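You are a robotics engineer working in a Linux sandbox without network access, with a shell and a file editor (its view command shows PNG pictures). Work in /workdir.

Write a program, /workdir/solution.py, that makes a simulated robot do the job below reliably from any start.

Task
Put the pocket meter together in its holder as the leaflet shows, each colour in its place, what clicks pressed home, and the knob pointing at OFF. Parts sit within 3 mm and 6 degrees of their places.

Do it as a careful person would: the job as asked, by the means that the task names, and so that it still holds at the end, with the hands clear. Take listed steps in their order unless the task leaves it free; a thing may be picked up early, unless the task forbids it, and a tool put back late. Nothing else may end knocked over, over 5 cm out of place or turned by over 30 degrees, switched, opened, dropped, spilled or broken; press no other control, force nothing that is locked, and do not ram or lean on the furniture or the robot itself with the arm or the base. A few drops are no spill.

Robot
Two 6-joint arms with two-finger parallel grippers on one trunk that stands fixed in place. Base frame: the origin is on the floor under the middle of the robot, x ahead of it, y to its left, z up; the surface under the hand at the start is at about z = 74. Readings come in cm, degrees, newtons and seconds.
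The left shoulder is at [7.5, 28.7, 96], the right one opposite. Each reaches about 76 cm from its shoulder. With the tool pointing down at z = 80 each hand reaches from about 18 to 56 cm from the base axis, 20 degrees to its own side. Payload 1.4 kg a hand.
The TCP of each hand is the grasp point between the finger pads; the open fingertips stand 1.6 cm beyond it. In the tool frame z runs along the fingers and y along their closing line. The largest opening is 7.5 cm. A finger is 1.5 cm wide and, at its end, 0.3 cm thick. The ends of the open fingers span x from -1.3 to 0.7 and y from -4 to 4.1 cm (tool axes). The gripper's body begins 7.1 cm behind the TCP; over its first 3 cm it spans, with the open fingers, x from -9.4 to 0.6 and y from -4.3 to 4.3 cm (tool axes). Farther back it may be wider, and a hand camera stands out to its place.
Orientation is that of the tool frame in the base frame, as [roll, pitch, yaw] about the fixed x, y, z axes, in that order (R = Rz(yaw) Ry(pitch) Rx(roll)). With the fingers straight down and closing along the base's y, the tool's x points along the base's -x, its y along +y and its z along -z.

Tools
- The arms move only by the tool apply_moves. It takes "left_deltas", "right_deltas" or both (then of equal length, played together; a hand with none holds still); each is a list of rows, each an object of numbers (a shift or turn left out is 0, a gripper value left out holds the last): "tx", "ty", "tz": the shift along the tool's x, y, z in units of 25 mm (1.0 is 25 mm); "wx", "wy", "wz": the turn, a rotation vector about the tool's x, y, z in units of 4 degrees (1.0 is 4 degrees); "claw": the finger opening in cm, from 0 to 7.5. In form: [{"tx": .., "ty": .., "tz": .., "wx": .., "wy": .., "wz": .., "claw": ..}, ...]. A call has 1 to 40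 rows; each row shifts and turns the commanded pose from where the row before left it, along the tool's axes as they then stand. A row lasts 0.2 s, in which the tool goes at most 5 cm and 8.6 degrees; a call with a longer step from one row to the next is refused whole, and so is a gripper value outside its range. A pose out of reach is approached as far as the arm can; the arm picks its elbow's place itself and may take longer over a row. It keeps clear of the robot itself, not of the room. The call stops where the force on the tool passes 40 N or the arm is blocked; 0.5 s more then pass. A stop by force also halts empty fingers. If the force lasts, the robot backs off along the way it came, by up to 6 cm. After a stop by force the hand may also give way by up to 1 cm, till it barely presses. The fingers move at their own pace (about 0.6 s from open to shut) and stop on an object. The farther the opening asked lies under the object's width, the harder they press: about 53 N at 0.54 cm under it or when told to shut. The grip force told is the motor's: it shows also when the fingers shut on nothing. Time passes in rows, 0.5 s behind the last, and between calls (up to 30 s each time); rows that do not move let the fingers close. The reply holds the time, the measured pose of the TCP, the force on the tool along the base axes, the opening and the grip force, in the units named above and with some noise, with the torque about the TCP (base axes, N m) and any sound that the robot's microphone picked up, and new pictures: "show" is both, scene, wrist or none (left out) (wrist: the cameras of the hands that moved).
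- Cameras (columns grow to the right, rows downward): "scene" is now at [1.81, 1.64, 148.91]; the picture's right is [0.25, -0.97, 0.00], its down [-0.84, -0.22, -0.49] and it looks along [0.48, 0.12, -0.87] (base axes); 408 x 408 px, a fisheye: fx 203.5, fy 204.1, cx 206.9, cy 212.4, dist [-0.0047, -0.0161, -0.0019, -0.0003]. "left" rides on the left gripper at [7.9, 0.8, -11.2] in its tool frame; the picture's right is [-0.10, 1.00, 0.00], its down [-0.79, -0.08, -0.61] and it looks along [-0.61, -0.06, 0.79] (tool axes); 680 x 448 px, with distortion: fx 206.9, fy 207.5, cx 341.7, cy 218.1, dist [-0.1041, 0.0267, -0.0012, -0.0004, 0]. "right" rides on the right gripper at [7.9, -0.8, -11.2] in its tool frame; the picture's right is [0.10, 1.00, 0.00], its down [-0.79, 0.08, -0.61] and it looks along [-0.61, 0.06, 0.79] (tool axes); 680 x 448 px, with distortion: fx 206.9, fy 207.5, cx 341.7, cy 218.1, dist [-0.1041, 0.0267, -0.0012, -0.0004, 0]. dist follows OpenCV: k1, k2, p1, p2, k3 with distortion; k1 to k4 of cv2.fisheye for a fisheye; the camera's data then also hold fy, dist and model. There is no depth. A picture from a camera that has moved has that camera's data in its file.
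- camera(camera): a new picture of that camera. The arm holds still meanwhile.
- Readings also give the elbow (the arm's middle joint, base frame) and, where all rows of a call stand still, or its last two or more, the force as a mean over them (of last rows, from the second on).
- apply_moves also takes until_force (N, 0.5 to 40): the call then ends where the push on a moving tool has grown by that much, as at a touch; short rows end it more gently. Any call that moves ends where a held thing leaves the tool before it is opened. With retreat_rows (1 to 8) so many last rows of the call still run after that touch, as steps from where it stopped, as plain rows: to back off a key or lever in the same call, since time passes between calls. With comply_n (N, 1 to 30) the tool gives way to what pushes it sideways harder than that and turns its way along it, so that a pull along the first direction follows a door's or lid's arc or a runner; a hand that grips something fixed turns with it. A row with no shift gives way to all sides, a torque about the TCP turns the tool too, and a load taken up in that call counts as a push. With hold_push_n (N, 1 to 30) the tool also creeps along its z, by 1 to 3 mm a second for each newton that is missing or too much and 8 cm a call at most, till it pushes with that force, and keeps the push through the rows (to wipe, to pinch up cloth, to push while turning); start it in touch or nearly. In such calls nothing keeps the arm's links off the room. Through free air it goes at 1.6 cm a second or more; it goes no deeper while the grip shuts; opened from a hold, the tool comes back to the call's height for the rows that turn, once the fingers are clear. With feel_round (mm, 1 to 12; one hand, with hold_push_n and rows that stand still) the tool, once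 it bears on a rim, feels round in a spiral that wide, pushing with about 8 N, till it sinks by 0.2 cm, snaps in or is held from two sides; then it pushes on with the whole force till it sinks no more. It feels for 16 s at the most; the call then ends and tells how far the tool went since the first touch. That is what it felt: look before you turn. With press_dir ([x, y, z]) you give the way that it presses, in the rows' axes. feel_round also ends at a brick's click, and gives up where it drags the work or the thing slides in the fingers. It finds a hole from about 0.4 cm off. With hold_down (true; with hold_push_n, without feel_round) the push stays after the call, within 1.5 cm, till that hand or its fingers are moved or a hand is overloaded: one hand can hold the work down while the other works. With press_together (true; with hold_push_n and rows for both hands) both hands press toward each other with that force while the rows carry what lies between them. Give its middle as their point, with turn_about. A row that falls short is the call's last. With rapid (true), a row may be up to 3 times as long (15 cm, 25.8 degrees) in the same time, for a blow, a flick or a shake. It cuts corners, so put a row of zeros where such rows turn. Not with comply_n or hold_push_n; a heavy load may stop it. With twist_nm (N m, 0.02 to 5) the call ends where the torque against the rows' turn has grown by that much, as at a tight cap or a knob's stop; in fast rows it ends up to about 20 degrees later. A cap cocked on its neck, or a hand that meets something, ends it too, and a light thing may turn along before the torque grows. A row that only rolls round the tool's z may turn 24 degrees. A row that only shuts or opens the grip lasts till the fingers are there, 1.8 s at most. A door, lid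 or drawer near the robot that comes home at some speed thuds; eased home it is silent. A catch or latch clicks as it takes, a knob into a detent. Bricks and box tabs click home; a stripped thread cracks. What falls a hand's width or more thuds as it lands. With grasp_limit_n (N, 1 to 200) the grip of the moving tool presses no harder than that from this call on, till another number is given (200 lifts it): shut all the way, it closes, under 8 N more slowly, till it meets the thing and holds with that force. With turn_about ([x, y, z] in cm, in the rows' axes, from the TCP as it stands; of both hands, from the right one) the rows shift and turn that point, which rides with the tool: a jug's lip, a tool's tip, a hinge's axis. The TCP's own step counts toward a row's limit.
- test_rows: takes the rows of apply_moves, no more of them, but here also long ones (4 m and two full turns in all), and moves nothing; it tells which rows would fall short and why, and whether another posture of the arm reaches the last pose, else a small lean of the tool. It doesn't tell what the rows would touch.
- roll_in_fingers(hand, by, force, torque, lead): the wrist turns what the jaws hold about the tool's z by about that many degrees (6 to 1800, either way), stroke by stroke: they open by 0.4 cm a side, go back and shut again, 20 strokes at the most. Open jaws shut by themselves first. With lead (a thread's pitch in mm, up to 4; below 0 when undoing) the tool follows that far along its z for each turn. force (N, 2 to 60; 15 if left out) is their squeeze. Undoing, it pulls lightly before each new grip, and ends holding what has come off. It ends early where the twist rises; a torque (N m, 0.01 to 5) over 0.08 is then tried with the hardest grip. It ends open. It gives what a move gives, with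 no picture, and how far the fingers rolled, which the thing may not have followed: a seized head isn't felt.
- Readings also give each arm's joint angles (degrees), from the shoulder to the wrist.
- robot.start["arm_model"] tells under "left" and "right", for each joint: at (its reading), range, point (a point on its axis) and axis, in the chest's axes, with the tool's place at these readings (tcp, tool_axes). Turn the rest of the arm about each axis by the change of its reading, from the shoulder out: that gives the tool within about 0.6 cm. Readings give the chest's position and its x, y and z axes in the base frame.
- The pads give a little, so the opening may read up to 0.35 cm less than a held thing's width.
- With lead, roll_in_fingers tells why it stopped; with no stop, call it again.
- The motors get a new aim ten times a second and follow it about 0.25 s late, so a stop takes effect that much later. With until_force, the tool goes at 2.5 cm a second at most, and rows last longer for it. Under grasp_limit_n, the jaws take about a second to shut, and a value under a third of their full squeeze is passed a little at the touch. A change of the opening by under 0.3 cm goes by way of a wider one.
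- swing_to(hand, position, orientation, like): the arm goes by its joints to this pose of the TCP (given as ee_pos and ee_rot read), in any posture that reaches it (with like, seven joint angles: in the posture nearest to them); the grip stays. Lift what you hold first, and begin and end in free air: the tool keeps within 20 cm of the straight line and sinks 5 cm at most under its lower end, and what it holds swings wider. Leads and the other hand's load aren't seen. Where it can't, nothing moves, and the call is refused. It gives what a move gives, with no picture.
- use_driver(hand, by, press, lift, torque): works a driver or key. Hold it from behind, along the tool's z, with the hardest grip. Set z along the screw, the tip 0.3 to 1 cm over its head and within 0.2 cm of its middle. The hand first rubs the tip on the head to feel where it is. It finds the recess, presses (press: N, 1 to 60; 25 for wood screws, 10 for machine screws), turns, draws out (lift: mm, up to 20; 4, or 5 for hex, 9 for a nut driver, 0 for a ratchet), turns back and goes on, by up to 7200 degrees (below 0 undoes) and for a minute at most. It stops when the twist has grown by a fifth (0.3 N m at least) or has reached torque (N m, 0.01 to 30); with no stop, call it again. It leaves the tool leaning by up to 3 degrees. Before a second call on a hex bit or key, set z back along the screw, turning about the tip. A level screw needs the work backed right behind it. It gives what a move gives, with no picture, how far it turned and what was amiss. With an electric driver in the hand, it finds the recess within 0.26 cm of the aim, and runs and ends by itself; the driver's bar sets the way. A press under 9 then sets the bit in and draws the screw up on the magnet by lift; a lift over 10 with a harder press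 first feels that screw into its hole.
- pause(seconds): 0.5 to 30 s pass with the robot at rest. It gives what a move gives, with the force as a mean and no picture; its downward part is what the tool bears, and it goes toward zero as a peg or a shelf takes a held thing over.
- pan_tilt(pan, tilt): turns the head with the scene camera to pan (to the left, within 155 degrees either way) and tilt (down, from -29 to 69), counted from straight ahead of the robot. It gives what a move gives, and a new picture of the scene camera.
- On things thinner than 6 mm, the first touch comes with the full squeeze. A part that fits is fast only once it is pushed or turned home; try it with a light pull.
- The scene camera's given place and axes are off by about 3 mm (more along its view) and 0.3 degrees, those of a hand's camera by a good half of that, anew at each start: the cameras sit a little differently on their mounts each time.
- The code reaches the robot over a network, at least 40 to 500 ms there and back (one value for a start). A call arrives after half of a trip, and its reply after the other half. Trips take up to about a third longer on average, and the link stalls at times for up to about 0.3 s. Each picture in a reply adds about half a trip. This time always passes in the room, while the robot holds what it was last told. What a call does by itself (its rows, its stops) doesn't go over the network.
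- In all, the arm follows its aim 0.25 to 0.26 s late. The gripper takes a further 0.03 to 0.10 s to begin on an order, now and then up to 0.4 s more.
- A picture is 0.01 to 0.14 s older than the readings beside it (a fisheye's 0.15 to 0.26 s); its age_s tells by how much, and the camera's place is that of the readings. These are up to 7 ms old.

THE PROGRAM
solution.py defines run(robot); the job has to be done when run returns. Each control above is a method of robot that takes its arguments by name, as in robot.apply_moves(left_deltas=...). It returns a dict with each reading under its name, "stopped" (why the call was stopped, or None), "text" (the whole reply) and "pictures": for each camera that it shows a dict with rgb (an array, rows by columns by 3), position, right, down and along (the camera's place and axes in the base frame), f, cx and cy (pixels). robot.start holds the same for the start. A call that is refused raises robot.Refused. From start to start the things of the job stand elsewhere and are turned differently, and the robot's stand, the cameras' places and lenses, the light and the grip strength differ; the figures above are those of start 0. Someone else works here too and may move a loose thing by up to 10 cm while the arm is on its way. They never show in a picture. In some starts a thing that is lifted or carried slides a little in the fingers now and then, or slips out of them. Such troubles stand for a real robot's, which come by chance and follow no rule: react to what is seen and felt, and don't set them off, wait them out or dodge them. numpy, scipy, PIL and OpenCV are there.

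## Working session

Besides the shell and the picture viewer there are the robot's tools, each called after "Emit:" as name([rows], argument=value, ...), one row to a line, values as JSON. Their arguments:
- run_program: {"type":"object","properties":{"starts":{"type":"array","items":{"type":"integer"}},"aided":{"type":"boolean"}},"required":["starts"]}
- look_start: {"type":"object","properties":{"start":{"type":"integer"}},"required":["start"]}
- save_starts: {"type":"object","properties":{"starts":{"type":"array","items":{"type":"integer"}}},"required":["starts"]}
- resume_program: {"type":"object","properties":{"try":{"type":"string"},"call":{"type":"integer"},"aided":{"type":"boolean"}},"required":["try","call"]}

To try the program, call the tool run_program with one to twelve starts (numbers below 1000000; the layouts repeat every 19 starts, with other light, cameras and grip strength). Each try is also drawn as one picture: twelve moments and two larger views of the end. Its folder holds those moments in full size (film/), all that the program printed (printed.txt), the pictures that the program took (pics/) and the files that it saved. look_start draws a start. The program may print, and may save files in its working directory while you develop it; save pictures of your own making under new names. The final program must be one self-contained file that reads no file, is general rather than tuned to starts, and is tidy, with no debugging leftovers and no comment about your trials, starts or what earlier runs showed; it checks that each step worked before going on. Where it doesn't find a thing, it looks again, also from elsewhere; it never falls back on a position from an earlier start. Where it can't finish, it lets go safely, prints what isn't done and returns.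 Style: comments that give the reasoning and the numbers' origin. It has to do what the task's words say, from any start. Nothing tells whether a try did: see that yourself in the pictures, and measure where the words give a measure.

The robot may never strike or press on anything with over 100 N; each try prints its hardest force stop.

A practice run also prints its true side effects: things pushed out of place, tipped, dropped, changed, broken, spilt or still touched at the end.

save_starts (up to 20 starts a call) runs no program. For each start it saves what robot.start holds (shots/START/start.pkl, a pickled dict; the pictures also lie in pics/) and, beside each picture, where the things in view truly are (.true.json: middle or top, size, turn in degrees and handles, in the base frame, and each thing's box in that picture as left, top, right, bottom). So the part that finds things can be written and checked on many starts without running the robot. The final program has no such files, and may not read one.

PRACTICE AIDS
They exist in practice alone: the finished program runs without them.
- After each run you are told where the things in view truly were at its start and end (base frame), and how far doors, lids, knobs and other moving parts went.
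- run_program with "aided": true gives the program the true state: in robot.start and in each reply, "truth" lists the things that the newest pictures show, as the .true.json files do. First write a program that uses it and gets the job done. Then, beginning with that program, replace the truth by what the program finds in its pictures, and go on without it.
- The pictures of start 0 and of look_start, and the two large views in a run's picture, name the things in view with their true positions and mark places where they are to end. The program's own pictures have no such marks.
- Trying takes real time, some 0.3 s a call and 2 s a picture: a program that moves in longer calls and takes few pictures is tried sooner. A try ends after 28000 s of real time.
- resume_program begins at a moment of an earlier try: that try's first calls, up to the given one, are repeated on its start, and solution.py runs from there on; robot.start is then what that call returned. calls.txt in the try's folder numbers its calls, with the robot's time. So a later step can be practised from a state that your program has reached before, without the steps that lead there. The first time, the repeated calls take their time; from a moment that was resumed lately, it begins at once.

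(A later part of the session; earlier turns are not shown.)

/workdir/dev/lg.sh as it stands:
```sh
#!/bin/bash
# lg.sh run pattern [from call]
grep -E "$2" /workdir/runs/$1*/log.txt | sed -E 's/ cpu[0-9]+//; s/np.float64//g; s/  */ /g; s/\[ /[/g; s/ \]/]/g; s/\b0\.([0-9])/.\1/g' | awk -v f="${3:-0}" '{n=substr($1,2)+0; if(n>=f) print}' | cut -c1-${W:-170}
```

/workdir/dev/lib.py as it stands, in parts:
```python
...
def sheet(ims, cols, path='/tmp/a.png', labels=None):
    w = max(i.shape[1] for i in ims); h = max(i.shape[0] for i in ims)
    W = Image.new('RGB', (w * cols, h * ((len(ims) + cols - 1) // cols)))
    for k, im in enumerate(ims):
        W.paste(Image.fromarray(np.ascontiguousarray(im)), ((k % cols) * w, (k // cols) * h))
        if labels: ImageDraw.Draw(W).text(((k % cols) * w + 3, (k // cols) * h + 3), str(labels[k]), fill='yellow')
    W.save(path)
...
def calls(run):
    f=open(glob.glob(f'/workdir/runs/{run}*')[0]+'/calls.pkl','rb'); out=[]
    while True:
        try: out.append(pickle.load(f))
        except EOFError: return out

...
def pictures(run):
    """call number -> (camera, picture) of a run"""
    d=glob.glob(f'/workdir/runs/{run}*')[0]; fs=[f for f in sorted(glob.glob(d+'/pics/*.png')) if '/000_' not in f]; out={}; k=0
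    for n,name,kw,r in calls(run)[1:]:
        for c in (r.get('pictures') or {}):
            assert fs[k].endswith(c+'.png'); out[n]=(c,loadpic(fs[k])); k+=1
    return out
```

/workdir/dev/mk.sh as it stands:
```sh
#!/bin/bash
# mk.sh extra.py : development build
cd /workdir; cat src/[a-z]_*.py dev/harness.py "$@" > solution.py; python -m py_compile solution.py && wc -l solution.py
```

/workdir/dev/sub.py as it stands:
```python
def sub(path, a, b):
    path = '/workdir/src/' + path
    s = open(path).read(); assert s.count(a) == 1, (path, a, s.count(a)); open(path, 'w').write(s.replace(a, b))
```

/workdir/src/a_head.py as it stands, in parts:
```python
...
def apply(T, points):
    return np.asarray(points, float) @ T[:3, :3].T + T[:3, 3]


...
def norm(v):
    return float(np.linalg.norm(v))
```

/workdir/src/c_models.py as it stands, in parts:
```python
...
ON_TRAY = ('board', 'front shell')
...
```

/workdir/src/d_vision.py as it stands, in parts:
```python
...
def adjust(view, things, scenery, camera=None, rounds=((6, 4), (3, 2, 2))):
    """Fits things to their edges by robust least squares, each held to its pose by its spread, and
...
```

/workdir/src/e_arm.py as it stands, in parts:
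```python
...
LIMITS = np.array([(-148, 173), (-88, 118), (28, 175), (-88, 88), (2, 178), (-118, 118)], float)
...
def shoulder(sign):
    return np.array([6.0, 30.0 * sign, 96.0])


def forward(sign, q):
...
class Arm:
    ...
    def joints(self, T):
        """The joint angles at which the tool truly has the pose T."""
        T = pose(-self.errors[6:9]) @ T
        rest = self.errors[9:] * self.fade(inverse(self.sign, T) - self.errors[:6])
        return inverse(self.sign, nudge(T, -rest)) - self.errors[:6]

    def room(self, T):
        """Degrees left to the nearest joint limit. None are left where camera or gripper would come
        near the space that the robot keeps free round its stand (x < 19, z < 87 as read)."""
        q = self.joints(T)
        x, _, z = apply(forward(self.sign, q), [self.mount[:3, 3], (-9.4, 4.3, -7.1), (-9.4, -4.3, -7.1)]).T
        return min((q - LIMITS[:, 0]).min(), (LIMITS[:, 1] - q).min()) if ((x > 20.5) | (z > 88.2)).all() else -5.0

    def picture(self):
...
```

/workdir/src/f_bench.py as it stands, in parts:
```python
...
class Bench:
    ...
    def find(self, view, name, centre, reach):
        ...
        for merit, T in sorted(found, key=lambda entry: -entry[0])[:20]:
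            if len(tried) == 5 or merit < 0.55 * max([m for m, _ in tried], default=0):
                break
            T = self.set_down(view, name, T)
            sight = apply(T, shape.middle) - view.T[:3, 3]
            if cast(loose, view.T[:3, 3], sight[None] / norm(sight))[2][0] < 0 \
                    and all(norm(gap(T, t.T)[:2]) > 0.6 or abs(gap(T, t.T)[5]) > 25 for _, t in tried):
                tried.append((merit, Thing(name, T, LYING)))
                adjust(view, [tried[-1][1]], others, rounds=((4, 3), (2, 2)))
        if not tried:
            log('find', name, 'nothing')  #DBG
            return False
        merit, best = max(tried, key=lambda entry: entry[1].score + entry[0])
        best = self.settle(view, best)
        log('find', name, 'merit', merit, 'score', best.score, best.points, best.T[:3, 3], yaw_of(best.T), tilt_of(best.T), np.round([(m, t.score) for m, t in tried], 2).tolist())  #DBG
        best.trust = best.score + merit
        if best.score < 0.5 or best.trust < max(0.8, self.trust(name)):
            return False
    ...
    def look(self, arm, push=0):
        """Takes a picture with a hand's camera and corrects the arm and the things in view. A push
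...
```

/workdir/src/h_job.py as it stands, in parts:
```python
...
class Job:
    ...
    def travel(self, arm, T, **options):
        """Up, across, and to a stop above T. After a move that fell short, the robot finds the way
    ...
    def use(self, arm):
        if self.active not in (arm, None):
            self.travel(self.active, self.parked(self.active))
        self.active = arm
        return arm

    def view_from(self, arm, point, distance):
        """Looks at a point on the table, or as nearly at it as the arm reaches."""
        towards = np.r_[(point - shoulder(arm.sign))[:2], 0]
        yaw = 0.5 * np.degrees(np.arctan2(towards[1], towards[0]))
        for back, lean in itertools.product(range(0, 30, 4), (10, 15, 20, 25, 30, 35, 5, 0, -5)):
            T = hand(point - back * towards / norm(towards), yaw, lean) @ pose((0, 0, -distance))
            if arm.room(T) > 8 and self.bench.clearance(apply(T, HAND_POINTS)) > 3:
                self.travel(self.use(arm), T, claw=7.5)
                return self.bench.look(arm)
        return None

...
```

View /workdir/runs/029_start183/film.png

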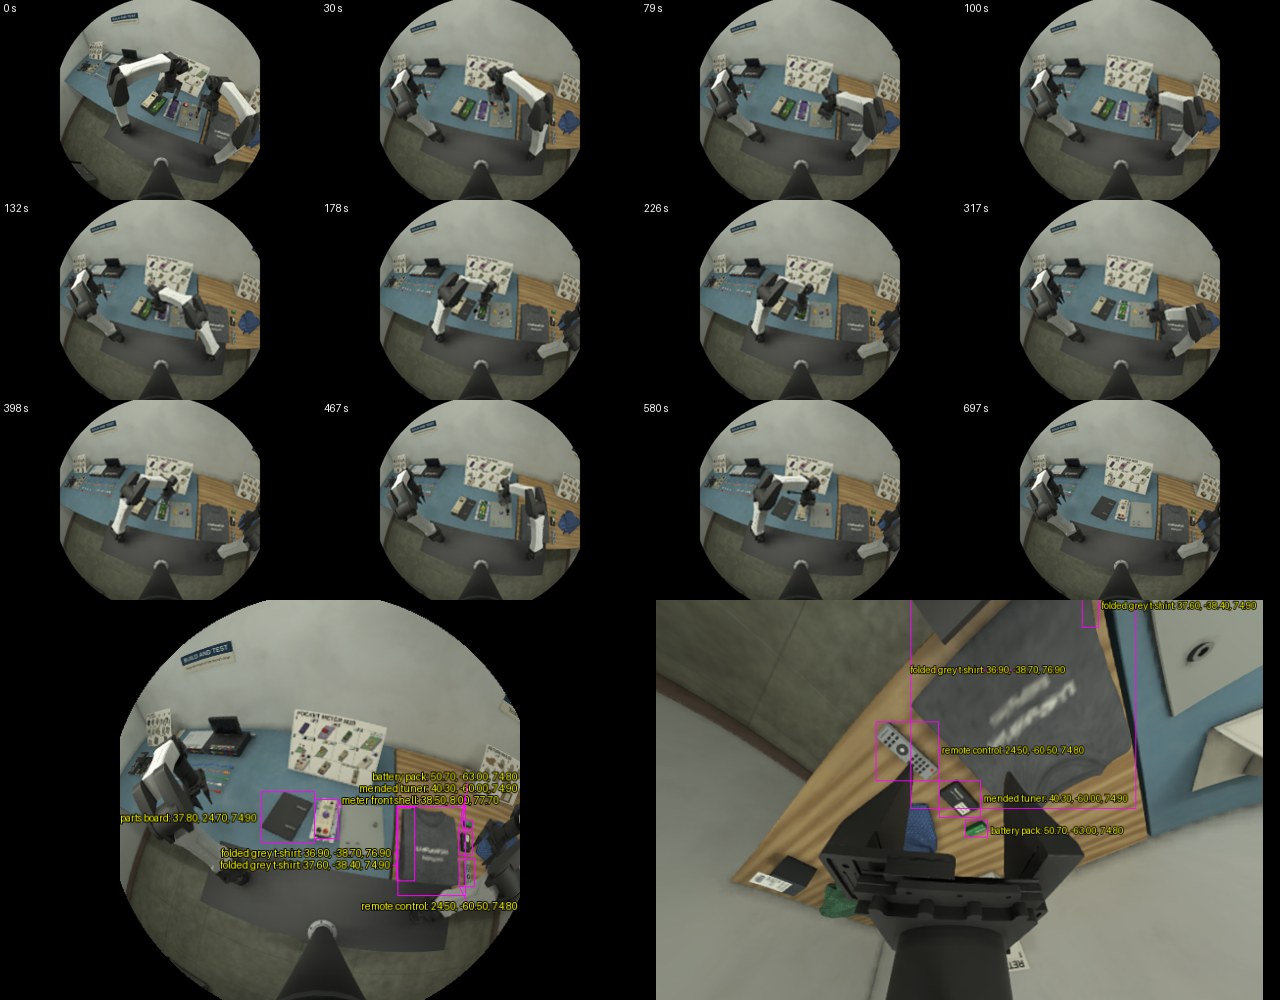

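```bash
cd /workdir && python - <<'E'
exec(open('/workdir/dev/lib.py').read())
for n,name,kw,r in calls('029_start173')[6:]:
    if 'left_joint angles' in r: print(n,name,r['left_joint angles'],r['left_ee_pos'],r['left_ee_rot'],r['left_elbow'])
ims=[]
P=pictures('029_start183'); n=max(P); ims.append(P[n][1]['rgb'][::-1,::-1])
P=pictures('029_start182')
for n in (203,220,226): ims.append(P[n][1]['rgb'][::-1,::-1])
sheet(ims,2)
E
W=220 dev/lg.sh 029_start182 'front shell|^.2(0[0-9]|1[0-9]|2[0-6]) .*look' | head -30
```

```text
6 apply_moves [10.8, -6.0, 0.0, 128.5, 45.6, 90.5, 7.4] [29.31, 25.12, 89.74] [-178.9, 11.9, 176.7] [5.13, 30.08, 122.45]
8 apply_moves [12.2, -18.3, 0.0, 138.0, 49.2, 91.0, 8.6] [23.82, 25.74, 89.73] [-179.3, 11.1, 176.6] [-0.15, 31.54, 120.78]
9 apply_moves [11.7, -18.7, 0.0, 126.7, 61.4, 90.9, 8.5] [24.41, 25.81, 94.74] [-179.3, 10.7, 177.0] [-0.38, 31.05, 121.11]
10 swing_to [-45.9, 3.8, 0.0, 89.8, 83.2, 90.5, 1.6] [23.73, 48.35, 102.57] [179.6, 3.2, -132.5] [8.86, 32.56, 122.26]
11 apply_moves [-46.2, 4.0, 0.0, 100.5, 73.5, 89.6, 0.4] [23.78, 48.25, 97.85] [-179.5, 2.0, -133.4] [8.88, 32.66, 122.36]
[7 17s] find front shell merit .67 score .17 389 [51.63 17.47 74.8] -14.26 .04 [[.67, .17], [.59, .22], [.51, .14], [.51, .32], [.51, .29]]
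[9 28s] find front shell merit .67 score .26 365 [51.63 17.33 74.8] -11.26 .07 [[.67, .26], [.63, .22], [.52, .27], [.49, .12], [.49, .23]]
[11 35s] find front shell merit .65 score .95 221 [51.6 17.16 74.82] -6.77 .09 [[.65, .95], [.58, .18], [.54, .38], [.52, .3], [.5, .53]]
[188 477s] look right doubt 3.79 score .84 off [0. -.1 -.15 -.47 -.13 -.03] {'front shell': (.51, 79)}
[198 498s] look right doubt 2.36 score .8 off [-.01 -.05 -.04 -.14 -.12 .06] {'front shell': (.38, 122)}
[198 498s] review front shell .38 .29 [.2 .14 0. -.01 .87 -177.46]
[203 507s] look right doubt 1.3 score .78 off [.05 -.03 -0. .04 -.03 -.03] {'front shell': (.03, 30)}
[203 507s] review front shell .03 .04 [.01 -.15 -0. .02 -.03 12.72]
[203 507s] find front shell nothing
[206 516s] look right doubt 3.75 score .8 off [-.05 -.06 -.15 -.33 -.05 .06] {}
[208 520s] look right doubt 1.96 score .73 off [.01 .01 -.02 .02 -.03 .02] {'white button': (.24, 51)}
[210 523s] look right doubt 1.14 score .73 off [-.02 -.02 -.03 -.04 .03 -.03] {'white button': (.17, 51)}
[212 527s] look right doubt 1.14 score .73 off [.02 -0. .04 .01 -.05 -0.] {'white button': (.22, 53)}
[214 531s] look right doubt 6.66 score .71 off [.03 -.02 .02 .09 0. .04] {'white button': (.17, 67)}
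[217 538s] look right doubt 1.93 score .77 off [.01 -.03 -.04 0. .07 .03] {'white button': (.46, 66)}
[220 551s] look left doubt 3.87 score .81 off [.04 -.09 .06 -.24 -.18 .15] {}
[220 551s] find front shell merit .61 score .26 387 [51.59 16.9 74.8] -2.79 .1 [[.61, .26], [.55, .16], [.47, .2], [.45, .31], [.45, .1]]
[222 557s] look left doubt 1.79 score .78 off [-.08 -.09 .01 .11 .04 -.16] {}
[222 557s] find front shell merit .69 score .24 374 [51.54 17.05 74.81] -1.76 .02 [[.69, .24], [.63, .22], [.54, .32], [.5, .27], [.44, .34]]
[224 564s] look left doubt 3.79 score .82 off [-0. .09 -0. -.01 -.26 .23] {}
[224 564s] find front shell merit .63 score .24 369 [51.61 17.19 74.81] -12.2 .06 [[.63, .24], [.58, .24], [.48, .13], [.45, .21], [.45, .17]]
[226 571s] look left doubt 4.03 score .84 off [-.13 -.16 -.02 -.1 .02 -.03] {}
[226 571s] find front shell merit .69 score .96 173 [51.54 17.14 74.82] -6.62 .16 [[.69, .96], [.6, .17], [.53, .38], [.5, .3], [.49, .33]]
[226 571s] PLAN front shell True ('left', (1.6), 'yaw', 353, 0, 'lean', 24, 1.0, 0, array([49. , -1.7, 76.8]))
[249 620s] SEAT front shell True .89 466 [-.01 .02 .04 -.07 -.08 0.] .9 [-.01 .02 .05 -.11 -.09 .01]
[331 794s] SEAT front shell True .86 375 [0. -.02 .08 .03 -.04 -.27] .86 [-.02 -.03 .13 .03 .16 -.26]
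```

View /tmp/a.png

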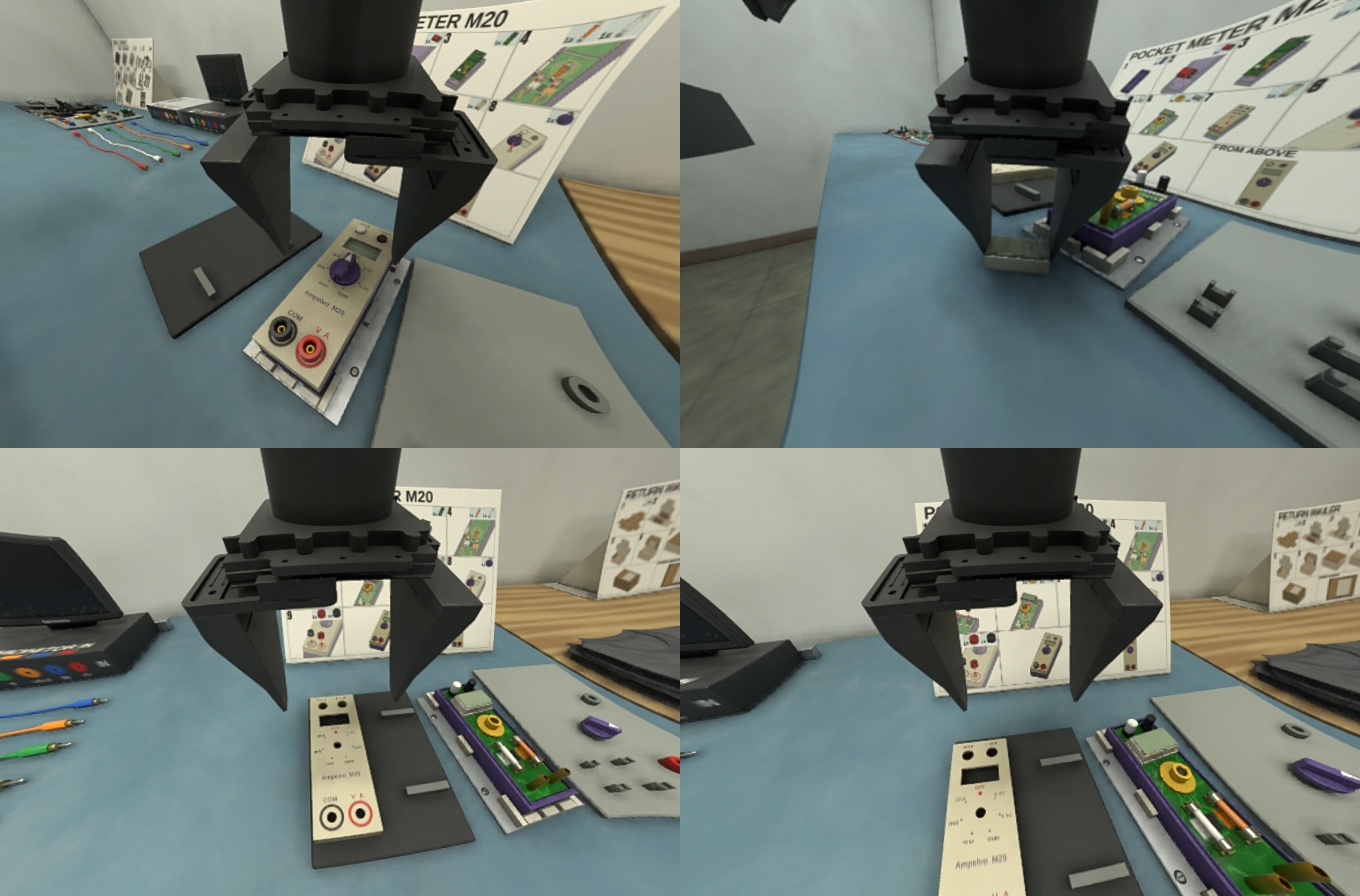

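```bash
cd /workdir && export OMP_NUM_THREADS=1 OPENBLAS_NUM_THREADS=1; python - <<'E'
exec(open('dev/sub.py').read())
sub('e_arm.py','''        """Degrees left to the nearest joint limit. None are left where camera or gripper would come
        near the space that the robot keeps free round its stand (x < 19, z < 87 as read)."""
        q = self.joints(T)
        x, _, z = apply(forward(self.sign, q), [self.mount[:3, 3], (-9.4, 4.3, -7.1), (-9.4, -4.3, -7.1)]).T
        return min((q - LIMITS[:, 0]).min(), (LIMITS[:, 1] - q).min()) if ((x > 20.5) | (z > 88.2)).all() else -5.0
''','''        """Degrees left to the nearest joint limit. None are left where camera or gripper would come near
        the space that the robot keeps free round its stand (x < 19, z < 87 as read) and shoulder (10 cm)."""
        q = self.joints(T)
        points = apply(forward(self.sign, q), [self.mount[:3, 3], (-9.4, 4.3, -7.1), (-9.4, -4.3, -7.1)])
        free = ((points[:, 0] > 20.5) | (points[:, 2] > 88.2)) & (np.linalg.norm(points - shoulder(self.sign), axis=1) > 13)
        return min((q - LIMITS[:, 0]).min(), (LIMITS[:, 1] - q).min()) if free.all() else -5.0
''')
sub('h_job.py','''                self.travel(self.use(arm), T, claw=7.5)
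                return self.bench.look(arm)
''','''                with contextlib.suppress(Interrupted):      # wherever the hand gets to, it sees something
                    self.travel(self.use(arm), T, claw=7.5)
                return self.bench.look(self.active)
''')
sub('f_bench.py','''                adjust(view, [tried[-1][1]], others, rounds=((4, 3), (2, 2)))
''','''                # Half a step between two turns puts the ends of a long part some 10 px off.
                adjust(view, [tried[-1][1]], others, rounds=((12, 8),) * (name in ON_TRAY) + ((4, 3), (2, 2)))
''')
E
UPTO=227 timeout 550 python dev/replay.py 029_start182 'find (front|board)' 0
```

```text
7 find board merit .37 score .86 516 [5.574 8.508 75.811] -6.74 .12 [[.37, .86], [.26, .24], [.26, .86], [.26, .24]]
7 find front shell merit .67 score .96 371 [51.592 17.177 74.832] -6.81 .15 [[.67, .96], [.59, .46], [.57, .45], [.54, .5], [.51, .32]]
AssertionError((9, 'camera', 'apply_moves'))
029_start182 2
```

```bash
cd /workdir && python - <<'E'
exec(open('dev/sub.py').read())
sub('h_job.py','''with contextlib.suppress(Interrupted):      # wherever''','''with contextlib.suppress(Interrupted, self.robot.Refused):      # wherever''')
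E
grep -l -E 'left the tool|fingers are empty' runs/*/log.txt; grep -E 'left the tool|fingers are empty' runs/*/log.txt | cut -c1-200; ls runs | wc -l; grep -c SLID runs/02[3-9]*/log.txt | grep -v ':0' | tr '\n' ' '
```

```text
runs/015_start33/log.txt
runs/017_start33/log.txt
runs/020_start122/log.txt
runs/015_start33/log.txt:[245 630s cpu116] STOPPED stopped in row 2 (left hand): the held thing left the tool; the commanded pose is now the measured one
runs/015_start33/log.txt:[245 630s cpu116] EXTRA {'stopped in row 2 (left hand)': 'the held thing left the tool; the commanded pose is now the measured one'}
runs/015_start33/log.txt:<run_path>.Interrupted: stopped in row 2 (left hand): the held thing left the tool; the commanded pose is now the measured one
runs/017_start33/log.txt:[27 66s cpu21] STOPPED stopped in row 7 (right hand): the held thing left the tool; the commanded pose is now the measured one
runs/017_start33/log.txt:[27 66s cpu21] EXTRA {'stopped in row 7 (right hand)': 'the held thing left the tool; the commanded pose is now the measured one'}
runs/017_start33/log.txt:[27 66s cpu21] INTERRUPTED battery stopped in row 7 (right hand): the held thing left the tool; the commanded pose is now the measured one
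runs/020_start122/log.txt:[300 582s cpu148] STOPPED stopped in row 8 (left hand): the held thing left the tool; the commanded pose is now the measured one
runs/020_start122/log.txt:[300 582s cpu148] EXTRA {'stopped in row 8 (left hand)': 'the held thing left the tool; the commanded pose is now the measured one'}
runs/020_start122/log.txt:[300 582s cpu148] INTERRUPTED front shell stopped in row 8 (left hand): the held thing left the tool; the commanded pose is now the measured one
76
runs/024_start137/log.txt:1 runs/024_start138/log.txt:1 runs/025_start165/log.txt:2 runs/026_start154/log.txt:1 runs/026_start158/log.txt:2 runs/027_start174/log.txt:1 runs/027_start177/log.txt:1 runs/028_start163/log.txt:12 runs/029_start185/log.txt:1 
```

```bash
cd /workdir && python - <<'E'
exec(open('/workdir/dev/lib.py').read())
for run,n0,side in (('015_start33',245,'left'),('017_start33',27,'right'),('020_start122',300,'left')):
    for n,name,kw,r in calls(run)[n0-5:n0+1]:
        if side+'_ee_pos' in r: print(run,n,name,round(r['t'],1),r[side+'_ee_pos'],r[side+'_gripper_width'],r[side+'_grip_force'],len(kw.get(side+'_deltas',[])),r.get('heard',''))
E
grep SLID runs/02[4-9]*/log.txt | grep -v 028_start163 | cut -c6-175 | tr -s ' '; grep -h 'PLAN' runs/015_start33/log.txt | tail -1
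```

```text
015_start33 240 apply_moves 623.5 [35.95, 29.16, 77.07] 7.05 0.0 5 
015_start33 241 apply_moves 624.9 [35.85, 29.15, 76.93] 7.05 0.0 3 
015_start33 242 apply_moves 626.3 [35.87, 29.19, 76.91] 5.98 21.6 1 
015_start33 244 apply_moves 628.8 [35.99, 29.16, 78.49] 5.97 0.1 4 
015_start33 245 apply_moves 630.0 [36.02, 29.17, 79.88] 3.5 0.0 14 
017_start33 22 apply_moves 56.9 [43.42, -6.0, 77.11] 3.6 0.0 4 
017_start33 23 apply_moves 58.5 [43.49, -6.1, 77.09] 3.6 0.1 4 
017_start33 24 apply_moves 60.1 [43.5, -6.08, 77.12] 3.6 0.1 4 
017_start33 25 apply_moves 61.4 [43.49, -6.07, 77.12] 2.59 22.4 1 
017_start33 27 apply_moves 65.7 [43.42, -6.06, 78.54] 0.02 1.6 7 
020_start122 296 apply_moves 575.6 [48.08, 26.28, 77.1] 7.01 0.1 7 
020_start122 297 apply_moves 577.0 [47.88, 26.31, 77.09] 7.01 0.0 4 
020_start122 298 apply_moves 578.4 [47.89, 26.3, 77.09] 5.94 22.0 1 
020_start122 300 apply_moves 581.8 [47.87, 26.3, 78.7] 3.44 0.1 8 
024_start137/log.txt:[255 485s cpu83] load 0.62 [ 0.01 -0. -0. -0.04 0.02 0.16] 0.77 [ 0.07 0. -0.23 -0.04 -1.96 0.1 ] SLID
024_start138/log.txt:[348 702s cpu133] load 0.63 [-0.1 0. -0.02 0.01 0.16 -0.02] 0.84 [-0.23 -0. 0.12 -0.03 0.8 0.59] SLID
025_start165/log.txt:[36 96s cpu36] load 0.35 [-0. -0. 0. -0. 0.02 0.06] 0.56 [-0. -0. -0.14 -0.02 -1.43 2.53] SLID
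025_start165/log.txt:[126 273s cpu70] load 0.17 [-0. -0. -0. 0. 0. -0.] 0.65 [-0.03 0.01 -0.18 0.06 0.14 -0.9 ] SLID
026_start154/log.txt:[118 243s cpu57] load 0.32 [-0.01 0. -0. 0.01 0.03 -0.01] 0.78 [-0.09 -0. -0.01 0.01 -0.03 -0.28] SLID
026_start158/log.txt:[119 250s cpu58] load 0.37 [-0.01 0. -0. 0. 0.04 -0.01] 0.56 [-0.03 -0. -0.07 0.02 0.01 -0.21] SLID
026_start158/log.txt:[139 289s cpu68] load 0.57 [-0. -0. -0. -0.01 -0. 0.01] 0.82 [-0.24 -0.01 0.32 -0.04 -0.47 0.53] SLID
027_start174/log.txt:[142 263s cpu50] load 0.39 [-0.01 0. -0. 0.01 0.04 -0. ] 0.49 [-0.02 -0. -0.07 -0.03 -0.03 -0.03] SLID
027_start177/log.txt:[119 239s cpu52] load 0.49 [-0.01 0. -0. 0.01 0.04 -0. ] 0.6 [-0.02 -0. -0.07 -0. -0.02 0.02] SLID
029_start185/log.txt:[29 80s cpu38] load 0.22 [-0. -0. 0. -0.02 0.02 -0.01] 0.61 [ 0.02 0. 0.32 0.32 -1.38 0.52] SLID
[234 608s cpu114] PLAN front shell True ('left', np.float64(0.5), 'yaw', 16, 0, 'lean', 8, 1.0, 0, array([43.5,  8.3, 76.8]))
```

```bash
cd /workdir && bash dev/mk.sh dev/main.py
```

```text
1875 solution.py
```

Emit:
run_program(starts=[192,186,187,189,204])

```text
start 192: the program ran to its end; ended at 670 s after 328 calls; force stops 0; side effects: none; picture: runs/030_start192/film.png
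truly, at the start (base frame, cm): meter board middle [31.8, 20.7, 77.1], turned -87.0 degrees; display block middle [41.6, -15.8, 76.1], turned 21.0 degrees; switch rotor middle [41.3, -3.0, 75.5], turned 38.0 degrees; block battery middle [46.0, -5.2, 75.6], turned -92.0 degrees; white fuse middle [29.5, -7.5, 75.9], turned -92.0 degrees; orange fuse middle [29.6, -3.5, 75.9], turned -92.0 degrees; white button middle [32.8, -18.2, 75.5], turned 70.0 degrees; black button middle [33.4, -6.3, 75.5], turned 87.0 degrees; meter front shell middle [31.4, 29.4, 75.7], turned -87.0 degrees; range knob middle [39.1, -9.1, 75.9], turned -126.0 degrees; black socket collar middle [32.8, -13.5, 75.3], turned 59.0 degrees; red socket collar middle [34.1, -10.0, 75.3], turned -92.0 degrees; meter back shell middle [38.5, 8.0, 75.8], turned -90.0 degrees; parts board middle [31.6, 25.2, 74.9], turned -87.0 degrees; parts board middle [37.6, -9.7, 75.0], turned -92.0 degrees; folded grey t-shirt middle [36.9, -38.7, 76.9], turned -89.0 degrees
truly, at the end (base frame, cm): meter board middle [38.5, 8.0, 77.9], turned -90.0 degrees; display block middle [42.7, 8.0, 77.5], turned 90.0 degrees; white button middle [45.1, 9.3, 78.3], turned 102.0 degrees; black button middle [45.1, 6.7, 78.3], turned 117.0 degrees; meter front shell middle [38.5, 8.0, 77.7], turned -90.0 degrees; range knob middle [39.1, 8.0, 79.0], turned -90.0 degrees; black socket collar middle [31.9, 9.3, 79.1], turned 91.0 degrees; red socket collar middle [31.9, 6.7, 79.1], turned -81.0 degrees; folded grey t-shirt middle [36.9, -38.7, 76.9], turned -89.0 degrees; remote control middle [24.5, -60.5, 74.8], turned -88.0 degrees; folded grey t-shirt middle [37.6, -38.4, 74.9], turned -91.0 degrees; mended tuner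 middle [40.3, -60.0, 74.9], turned -2.0 degrees; parts board middle [31.6, 25.2, 74.9], turned -87.0 degrees; battery pack middle [50.7, -63.0, 74.8], turned -94.0 degrees
The meter is together, with the knob at OFF.

start 186: the program ran to its end; ended at 1145 s after 641 calls; force stops 0; side effects: none; picture: runs/030_start186/film.png
truly, at the start (base frame, cm): meter board middle [38.6, 24.6, 77.1], turned -107.0 degrees; display block middle [39.9, -10.4, 75.5], turned -154.0 degrees; switch rotor middle [49.0, -5.6, 75.5], turned -95.0 degrees; block battery middle [48.0, 4.6, 75.6], turned 41.0 degrees; white fuse middle [32.7, -2.4, 75.9], turned -81.0 degrees; orange fuse middle [32.0, 1.5, 75.9], turned -81.0 degrees; white button middle [35.2, -4.6, 75.5], turned 64.0 degrees; black button middle [50.5, -1.0, 75.5], turned 140.0 degrees; meter front shell middle [41.1, 32.9, 75.7], turned -107.0 degrees; range knob middle [40.2, -4.7, 75.9], turned 145.0 degrees; black socket collar middle [36.3, 0.0, 75.3], turned 20.0 degrees; red socket collar middle [44.8, -1.9, 75.3], turned -52.0 degrees; remote control middle [34.5, -55.5, 74.8], turned -88.0 degrees; parts board middle [39.9, 28.9, 74.9], turned -107.0 degrees; folded grey t-shirt middle [46.9, -33.7, 76.9], turned -89.0 degrees; folded grey t-shirt middle [47.6, -33.4, 74.9], turned -91.0 degrees
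truly, at the end (base frame, cm): meter board middle [48.4, 13.1, 77.9], turned -90.0 degrees; display block middle [39.9, -10.4, 75.5], turned -154.0 degrees; switch rotor middle [40.2, -0.1, 75.5], turned -108.0 degrees; white fuse middle [48.9, 14.1, 77.1], turned -87.0 degrees; orange fuse middle [45.0, 11.8, 77.5], turned -90.0 degrees; white button middle [55.0, 14.4, 78.3], turned 92.0 degrees; black button middle [55.0, 11.8, 78.3], turned 155.0 degrees; range knob middle [40.2, -4.7, 75.9], turned 145.0 degrees; black socket collar middle [36.3, 0.0, 75.3], turned 20.0 degrees; red socket collar middle [44.8, -1.9, 75.3], turned -52.0 degrees; parts board middle [41.1, -3.1, 75.0], turned -81.0 degrees; meter back shell middle [48.5, 13.1, 75.8], turned -90.0 degrees; remote control middle [34.5, -55.5, 74.8], turned -88.0 degrees; parts board middle [39.9, 28.9, 74.9], turned -107.0 degrees; pocket meter leaflet middle [71.4, 11.3, 87.3], turned -99.0 degrees; folded grey t-shirt middle [46.9, -33.7, 76.9], turned -89.0 degrees
 line 1108, in look
    view = arm.picture()
  File "solution.py", line 773, in picture
    reply = self.robot.camera(camera=self.side)
  File "solution.py", line 1819, in call
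    if s.n > globals().get('CFG', {}).get('maxcalls', 640): raise RuntimeError('too many calls')
                                                            ^^^^^^^^^^^^^^^^^^^^^^^^^^^^^^^^^^^^
RuntimeError: too many calls

start 187: the program ran to its end; ended at 786 s after 344 calls; force stops 0; side effects: none; picture: runs/030_start187/film.png
truly, at the start (base frame, cm): meter board middle [28.9, 18.8, 77.1], turned -106.0 degrees; display block middle [45.6, -9.5, 75.5], turned 177.0 degrees; switch rotor middle [33.0, -5.1, 75.5], turned 178.0 degrees; block battery middle [43.9, -3.9, 75.6], turned 133.0 degrees; white fuse middle [28.0, -6.7, 75.9], turned -85.0 degrees; orange fuse middle [27.6, -2.7, 75.9], turned -85.0 degrees; white button middle [28.1, -15.3, 75.5], turned -85.0 degrees; black button middle [31.0, -16.0, 75.5], turned 101.0 degrees; meter front shell middle [31.3, 27.2, 75.7], turned -106.0 degrees; range knob middle [37.8, -1.5, 75.9], turned 67.0 degrees; black socket collar middle [32.3, -10.8, 75.3], turned 18.0 degrees; red socket collar middle [38.7, -6.6, 75.3], turned 155.0 degrees; parts board middle [30.1, 23.1, 74.9], turned -106.0 degrees; meter back shell middle [38.5, 8.0, 75.8], turned -90.0 degrees; parts board middle [36.3, -7.9, 75.0], turned -85.0 degrees; folded grey t-shirt middle [36.9, -38.7, 76.9], turned -89.0 degrees
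truly, at the end (base frame, cm): meter board middle [38.5, 8.1, 77.9], turned -90.0 degrees; display block middle [42.7, 8.1, 77.5], turned 90.0 degrees; white button middle [45.1, 9.4, 78.3], turned -56.0 degrees; black button middle [45.1, 6.8, 78.3], turned 125.0 degrees; meter front shell middle [38.5, 8.0, 77.7], turned -90.0 degrees; range knob middle [39.1, 8.0, 79.0], turned -90.0 degrees; black socket collar middle [31.9, 9.3, 79.1], turned 48.0 degrees; red socket collar middle [31.9, 6.7, 79.1], turned 155.0 degrees; folded grey t-shirt middle [36.9, -38.7, 76.9], turned -89.0 degrees; remote control middle [24.5, -60.5, 74.8], turned -88.0 degrees; folded grey t-shirt middle [37.6, -38.4, 74.9], turned -91.0 degrees; mended tuner middle [40.4, -60.0, 74.9], turned -2.0 degrees; parts board middle [30.1, 23.1, 74.9], turned -106.0 degrees; battery pack middle [50.7, -63.0, 74.8], turned -94.0 degrees
The meter is together, with the knob at OFF.

start 189: the program ran to its end; ended at 663 s after 286 calls; force stops 0; side effects: none; picture: runs/030_start189/film.png
truly, at the start (base frame, cm): meter board middle [40.3, 20.5, 77.1], turned -108.0 degrees; display block middle [44.2, -11.5, 75.5], turned 172.0 degrees; switch rotor middle [38.9, -5.8, 75.5], turned 27.0 degrees; block battery middle [46.0, -5.1, 75.6], turned -100.0 degrees; white fuse middle [29.4, -4.8, 75.9], turned -100.0 degrees; orange fuse middle [30.1, -0.9, 75.9], turned -100.0 degrees; white button middle [28.5, -13.6, 75.5], turned -46.0 degrees; black button middle [34.6, -9.6, 75.5], turned 69.0 degrees; meter front shell middle [42.9, 28.8, 75.7], turned -108.0 degrees; range knob middle [38.1, -14.1, 76.0], turned -100.0 degrees; black socket collar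 middle [44.8, -15.0, 75.3], turned 78.0 degrees; red socket collar middle [34.6, -3.8, 75.3], turned 113.0 degrees; parts board middle [37.1, -8.3, 75.0], turned -100.0 degrees; meter back shell middle [43.5, 8.0, 75.8], turned -90.0 degrees; folded grey t-shirt middle [41.9, -38.7, 76.9], turned -89.0 degrees; folded grey t-shirt middle [42.6, -38.4, 74.9], turned -91.0 degrees
truly, at the end (base frame, cm): meter board middle [43.4, 8.1, 77.9], turned -90.0 degrees; display block middle [47.6, 8.0, 77.5], turned -90.0 degrees; white button middle [50.0, 9.3, 78.3], turned -17.0 degrees; black button middle [50.0, 6.7, 78.3], turned 100.0 degrees; meter front shell middle [43.5, 8.0, 77.7], turned -90.0 degrees; range knob middle [44.1, 8.0, 79.0], turned -90.0 degrees; black socket collar middle [36.9, 9.4, 79.1], turned 115.0 degrees; red socket collar middle [36.9, 6.8, 79.1], turned 129.0 degrees; remote control middle [29.5, -60.5, 74.8], turned -88.0 degrees; folded grey t-shirt middle [41.9, -38.7, 76.9], turned -89.0 degrees; folded grey t-shirt middle [42.6, -38.4, 74.9], turned -91.0 degrees; mended tuner middle [45.4, -60.0, 74.9], turned -2.0 degrees; parts board middle [41.6, 24.8, 74.9], turned -108.0 degrees; battery pack middle [55.7, -63.0, 74.8], turned -94.0 degrees
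The meter is together, with the knob at OFF.

start 204: the program ran to its end; ended at 814 s after 317 calls; force stops 0; side effects: none; picture: runs/030_start204/film.png
truly, at the start (base frame, cm): meter board middle [38.1, 20.9, 77.1], turned -75.0 degrees; display block middle [36.0, -8.8, 75.5], turned -2.0 degrees; switch rotor middle [35.9, -0.6, 75.5], turned -91.0 degrees; block battery middle [43.2, -6.2, 75.6], turned -152.0 degrees; white fuse middle [25.7, -6.6, 75.9], turned -87.0 degrees; orange fuse middle [25.6, -2.6, 75.9], turned -87.0 degrees; white button middle [25.5, -15.2, 75.5], turned -87.0 degrees; black button middle [43.7, -16.1, 75.5], turned 151.0 degrees; meter front shell middle [35.8, 29.3, 75.7], turned -75.0 degrees; range knob middle [36.3, -13.7, 76.0], turned -87.0 degrees; black socket collar middle [30.6, -2.4, 75.3], turned -52.0 degrees; red socket collar middle [30.8, -16.8, 75.3], turned 130.0 degrees; parts board middle [34.0, -8.3, 75.0], turned -87.0 degrees; meter back shell middle [43.5, 8.0, 75.8], turned -90.0 degrees; parts board middle [36.9, 25.2, 74.9], turned -75.0 degrees; folded grey t-shirt middle [41.9, -38.7, 76.9], turned -89.0 degrees
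truly, at the end (base frame, cm): meter board middle [43.4, 8.0, 77.9], turned -90.0 degrees; display block middle [47.6, 8.0, 77.5], turned 90.0 degrees; white button middle [50.0, 9.3, 78.3], turned -41.0 degrees; black button middle [50.0, 6.7, 78.3], turned -179.0 degrees; meter front shell middle [43.5, 8.0, 77.7], turned -90.0 degrees; range knob middle [44.1, 8.0, 79.0], turned -90.0 degrees; black socket collar middle [36.9, 9.3, 79.1], turned -39.0 degrees; red socket collar middle [36.9, 6.7, 79.1], turned 166.0 degrees; remote control middle [29.5, -60.5, 74.8], turned -88.0 degrees; folded grey t-shirt middle [41.9, -38.7, 76.9], turned -89.0 degrees; folded grey t-shirt middle [42.6, -38.4, 74.9], turned -91.0 degrees; mended tuner middle [45.3, -60.0, 74.9], turned -2.0 degrees; parts board middle [36.9, 25.2, 74.9], turned -75.0 degrees; battery pack middle [55.7, -63.0, 74.8], turned -94.0 degrees
The meter is together, with the knob at OFF.
```

```bash
cd /workdir; python dev/odd.py 030 | cut -c1-420; grep -n 'SNAP' runs/030_start186/log.txt | cut -c1-70
```

```text
39:[16 48s cpu27] SNAP battery call 16
92:[47 112s cpu35] SNAP board call 47
133:[71 155s cpu47] SNAP white_fuse call 71
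230:[144 279s cpu66] SNAP orange_fuse call 144
270:[166 319s cpu75] SNAP white_button call 166
316:[190 362s cpu85] SNAP black_button call 190
357:[213 400s cpu93] SNAP rotor call 213Traceback (most recent call last):
  File "/workdir/dev/odd.py", line 7, in <module>
    n=l.split()[0][1:]
      ~~~~~~~~~^^^
IndexError: list index out of range
```

```bash
cd /workdir && cat dev/odd.py; sed -i 's/^    n=l.split()\[0\]\[1:\]/    if not l.startswith("["): continue\n    n=l.split()[0][1:]/' dev/odd.py; python dev/odd.py 030 | cut -c1-330;  sed -n 133,230p runs/030_start186/log.txt | grep -v -E 'follow|trim ' | tr -s ' ' | sed 's/0\./\./g' | cut -c1-170
```

```text
# odd.py RUN : only what went otherwise than plainly
import glob,re,sys
def sq(s): return re.sub(r'\b0\.(\d)',r'.\1',re.sub(r' +',' ',s).replace('[ ','[').replace(' ]',']'))
for d in sorted(glob.glob(f'/workdir/runs/{sys.argv[1]}*')):
    L=open(d+'/log.txt').read().splitlines(); eps=[]
    for l in L:
        n=l.split()[0][1:]
        m=re.search(r"PLAN (.*?) (True|False) \('(.).*?\(([\d.]+)\).*'lean', (-?\d+)",l)
        if m: eps.append(dict(part=m[1],final=m[2]=='True',head=f'{m[1]}@{n} {m[3]}{m[5]}'+'>'*(m[2]!='True'),ev=[],odd=False)); continue
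        if not eps: continue
        e=eps[-1]
        m=re.search(r"\] +(in|press\d+) \[(.*?)\].* (True|False)",l)
        if m: e['ev'].append(f"{m[1].replace('press','p')}({10*float(m[2].split()[2]):.1f})"+'*'*(m[3]=='True'))
        m=re.search(r"height (\S+)",l)
        if m: e['ev'].append(f'h{10*float(m[1]):.1f}')
        if 'SLID' in l: m=re.search(r'load (\S+) \[.*?\] (\S+) (\[.*?\])',sq(l)); e['ev'].append(f'SLID{n}:{m[1]}>{m[2]}{m[3]}'); e['odd']=True
        m=re.search(r'(INTERRUPTED|NOT SEATED|BACK|CAME ALONG|RESTORE|REFUSED|STOPPED|Traceback|TUMBLE).*',l)
        if m: e['ev'].append('<'+sq(m[0])[:70]+'>'); e['odd']=True
        m=re.search(r"'heard': '(.*?)'",l)
        if m and m[1]!='snap': e['ev'].append(f'heard{n}:'+m[1]); e['odd']=True
        if m and 'snap' in m[1]: e['snap']=True
        m=re.search(r"\] find (.*?) (nothing|merit.*?\])",sq(l))
        if m: e['ev'].append(f'find{n}:{m[1]} {m[2]}')
    print('==',d.split('start')[1])
    for i,e in enumerate(eps):
        s=' '.join(e['ev']); click=e['part'] not in('board','rotor','display')
        if e['odd'] or s.count('in(')!=1 or (e['final'] and click and not e.get('snap')) or 'p3' in s or 'find' in s: print('  ',e['head'],s[:400])
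[71 155s cpu47] SNAP white_fuse call 71
[71 155s cpu49] PLAN white fuse True ('left', np.float64(4.5), 'yaw', 13, 0, 'lean', 8, 1.0, -.14, array([45.6, 14.5, 77.2]))
[73 161s cpu50] look left doubt 4.36 score .87 off [-.02 .29 -.22 .42 -. .07] {}
[75 164s cpu51] look left doubt 2.12 score .88 off [ .01 .08 .01 .03 -.03 -.09] {}
[76 167s cpu51] down [-.05 . -.06 .06 -.06 .1 ]
[76 167s cpu51] trimmed [-.05 . -.06 .06 -.06 .1 ]
[77 169s cpu51] shut .52 .6 23.6
[78 169s cpu51] look left doubt 1.29 score .87 off [ .02 .03 -.02 .02 .01 -.01] {}
[78 169s cpu51] grip slip [-.06 . -.03 -. .03 . ] fit [ . . . -. -.13 -.03] dz [ .02 -. -.03 -.02 -.12 .11]
[81 176s cpu52] look left doubt 3.85 score .85 off [-.06 -.07 .05 -.03 -.15 .04] {}
[81 176s cpu52] load .69 [ .01 . . .01 -.06 .03] .74 [ .01 . .04 . -.26 -.06] 
[83 179s cpu53] look left doubt 1.72 score .83 off [ . . . -. .04 -.1 ] {}
[83 179s cpu53] load .72 [ .01 . . -. -.09 -.02] .71 [ . .01 .02 -.07 -.45 -.54] 
[84 182s cpu53] in [ .01 -.01 .43 .1 -.23 -.39] [-3.5, 1.5, 6.5] .52 False
[85 184s cpu53] press7 [-.03 .07 .32 .32 -.18 -.37] [-.7, -.1, 1.9] .52 False
[86 184s cpu55] look left doubt 6.65 score .81 off [ .09 -.07 -.04 -.25 -.15 . ] {}
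[86 184s cpu55] load .61 [ .01 -. . -.04 -.07 -.25] .63 [ . -.01 .01 -.15 -.29 -.92] 
[86 184s cpu55] height .45
[87 188s cpu55] press12 [-.03 .09 .02 .36 -.14 -.07] [-1.7, -.3, 14.0] .52 False
[88 189s cpu55] press17 [-.07 .11 -.08 .43 -.03 -.07] [-.3, .0, 21.0] .52 False
[90 192s cpu55] press3 [ .36 -.03 .14 .27 -.67 .04] [-8.4, .9, 5.0] .52 False
[91 194s cpu55] press17 [ .14 .03 -.1 .36 -.17 -.07] [-2.1, .1, 2.1] .52 False
[93 197s cpu55] press3 [-.38 .02 .08 .19 1.02 -.26] [4.7, .1, 7.0] .52 False
[94 199s cpu55] press17 [-.21 .1 -.1 .52 .54 -.12] [1.7, -.3, 19.6] .52 False
[95 201s cpu55] press22 [-.29 .17 -.46 .71 .73 -.11] [-.5, -.2, 24.6] .53 False
[99 206s cpu56] look left doubt 1.99 score .82 off [-.03 .05 -.05 .06 .07 .09] {}
[99 206s cpu56] SEAT white fuse False .69 103 [ .11 .01 .07 -. .09 -.01] .81 [ .15 .01 .28 .11 -5.37 .03]
[99 206s cpu56] NOT SEATED white fuse
[99 206s cpu57] PLAN white fuse True ('left', np.float64(.6), 'yaw', 0, 0, 'lean', 16, 1.0, 0, array([45.7, 14.5, 77.5]))
[101 210s cpu58] look left doubt 3.6 score .83 off [-.06 .01 .04 .1 .08 -.09] {}
[103 213s cpu59] look left doubt 1.7 score .8 off [ .04 .01 . -.12 -.03 .06] {}
[104 216s cpu59] down [-.1 .16 -.02 .11 .26 -.14]
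[107 221s cpu59] trimmed [ .01 .03 .02 -.23 .05 -.34]
[108 223s cpu59] shut .53 .6 24.1
[109 223s cpu60] look left doubt 1.36 score .77 off [-.03 -.07 -.01 -.04 .01 -.12] {}
[109 223s cpu60] grip slip [ .02 -. .03 -. -.05 -. ] fit [-.04 -.01 . -.06 .19 -.12] dz [-. -.06 . -.26 .2 -.33]
[110 225s cpu60] press7 [ .04 -.03 .08 -.33 -6.37 -.21] [-1.5, .2, 1.5] .53 False
[111 227s cpu60] press12 [-.03 -.03 -.03 -.32 -6.18 -.34] [-1.7, -.3, 15.3] .53 False
[112 229s cpu60] press17 [-.19 .04 -.19 -.23 -5.98 -.34] [-.9, .9, 2.9] .53 False
[114 232s cpu60] press3 [ .51 -.05 .14 -.37 -7.39 -.01] [-8.8, 1.0, 1.9] .53 False
[115 234s cpu60] press17 [ .11 -.01 -.15 -.26 -6.3 -.25] [-3.7, -.2, 2.7] .53 False
[117 237s cpu60] press3 [-.08 -.08 -.05 -.4 -5.88 -.41] [5.1, 1.0, 1.1] .53 False
[118 238s cpu60] press17 [-.32 .05 -.28 -.08 -5.56 -.4 ] [.8, .8, 2.4] .53 False
[119 240s cpu60] press22 [-.41 .1 -.46 .07 -5.32 -.5 ] [-1.0, 1.0, 24.4] .53 False
[123 245s cpu61] look left doubt 1.74 score .81 off [-. .06 -.02 .01 -.03 .11] {}
[123 245s cpu61] SEAT white fuse False .6 97 [ .03 -.01 .04 . -.01 -.79] .69 [ .03 .01 .21 -.13 3.95 -1.86]
[123 245s cpu61] NOT SEATED white fuse
[123 245s cpu62] PLAN white fuse True ('left', np.float64(1.8), 'yaw', 358, 358, 'lean', 24, 1.0, -.14, array([45.6, 14.5, 77.4]))
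[125 249s cpu63] look left doubt 1.67 score .83 off [-.01 .01 .03 -.03 -. -.03] {}
[127 252s cpu64] look left doubt 2.99 score .8 off [-.02 .04 -.02 -.02 .02 -.03] {'white fuse': (.55, 100)}
[128 255s cpu64] down [-.11 .02 -.1 .22 .27 -.11]
[128 255s cpu64] trimmed [-.11 .02 -.1 .22 .27 -.11]
[129 256s cpu64] shut .5 .6 26.1
[130 256s cpu64] look left doubt 1.17 score .79 off [-.03 -.06 -. .04 -. -.06] {}
[130 256s cpu64] grip slip [-.13 -. -.02 . -.26 -. ] fit [ .02 -. -. -.08 -.23 -.16] dz [-.04 -.04 -.01 .25 -.23 .01]
[131 259s cpu65] press7 [-.04 .02 .11 .17 -2.43 -.29] [.1, 1.1, 1.7] .5 False
[132 260s cpu65] press12 [-.13 .02 .02 .11 -2.3 -.33] [-.4, .5, 15.4] .5 False
[133 262s cpu65] press17 [-.27 .08 -.07 .25 -2.01 -.34] [-.6, .2, 19.3] .5 False
[135 265s cpu65] press3 [ 2.65 -.37 1.14 -.73 -7.73 .84] [-2.7, .7, 2.1] .5 False
[136 268s cpu65] STOPPED stopped in row 6 (left hand): the arm was blocked (hand on something outside); the commanded pose is now the measured one
[136 268s cpu65] EXTRA {'stopped in row 6 (left hand)': 'the arm was blocked (hand on something outside); the commanded pose is now the measured one'}
[136 268s cpu65] press17 [ 2.93 -.22 -.24 -.94 -8.72 1.17] [.9, -.2, 1.0] .49 False
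[138 270s cpu65] press3 [ 2.44 -.14 -.31 -.64 -7.33 .78] [11.2, .3, .7] .49 False
[139 272s cpu65] STOPPED stopped in row 6 (left hand): the arm was blocked (hand on something outside); the commanded pose is now the measured one
[139 272s cpu65] EXTRA {'stopped in row 6 (left hand)': 'the arm was blocked (hand on something outside); the commanded pose is now the measured one'}
[139 272s cpu65] press17 [ 2.94 -.2 -.21 -.83 -8.64 1.21] [1.6, -.5, -.1] .49 False
[140 275s cpu65] STOPPED stopped in row 6 (left hand): the arm was blocked (hand on something outside); the commanded pose is now the measured one
[140 275s cpu65] EXTRA {'stopped in row 6 (left hand)': 'the arm was blocked (hand on something outside); the commanded pose is now the measured one'}
[140 275s cpu65] press22 [ 2.86 -.19 -.32 -.8 -8.4 1.16] [1.3, .0, 2.8] .49 False
[144 279s cpu66] look left doubt 1.3 score .74 off [ .04 .13 .03 -.05 .01 .14] {'white fuse': (.28, 92)}
[144 279s cpu66] review seated white fuse .28 .32 [ .01 -.02 -.02 .04 .54 -.64]
[144 279s cpu66] SEAT white fuse False .3 109 [-.02 -.03 -.03 .01 . .93] .35 [-.01 .12 -.05 .07 1.93 .26]
[144 279s cpu66] SNAP orange_fuse call 144Traceback (most recent call last):
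  File "/workdir/dev/odd.py", line 7, in <module>
    n=l.split()[0][1:]
      ~~~~~~~~~^^^
IndexError: list index out of range
```

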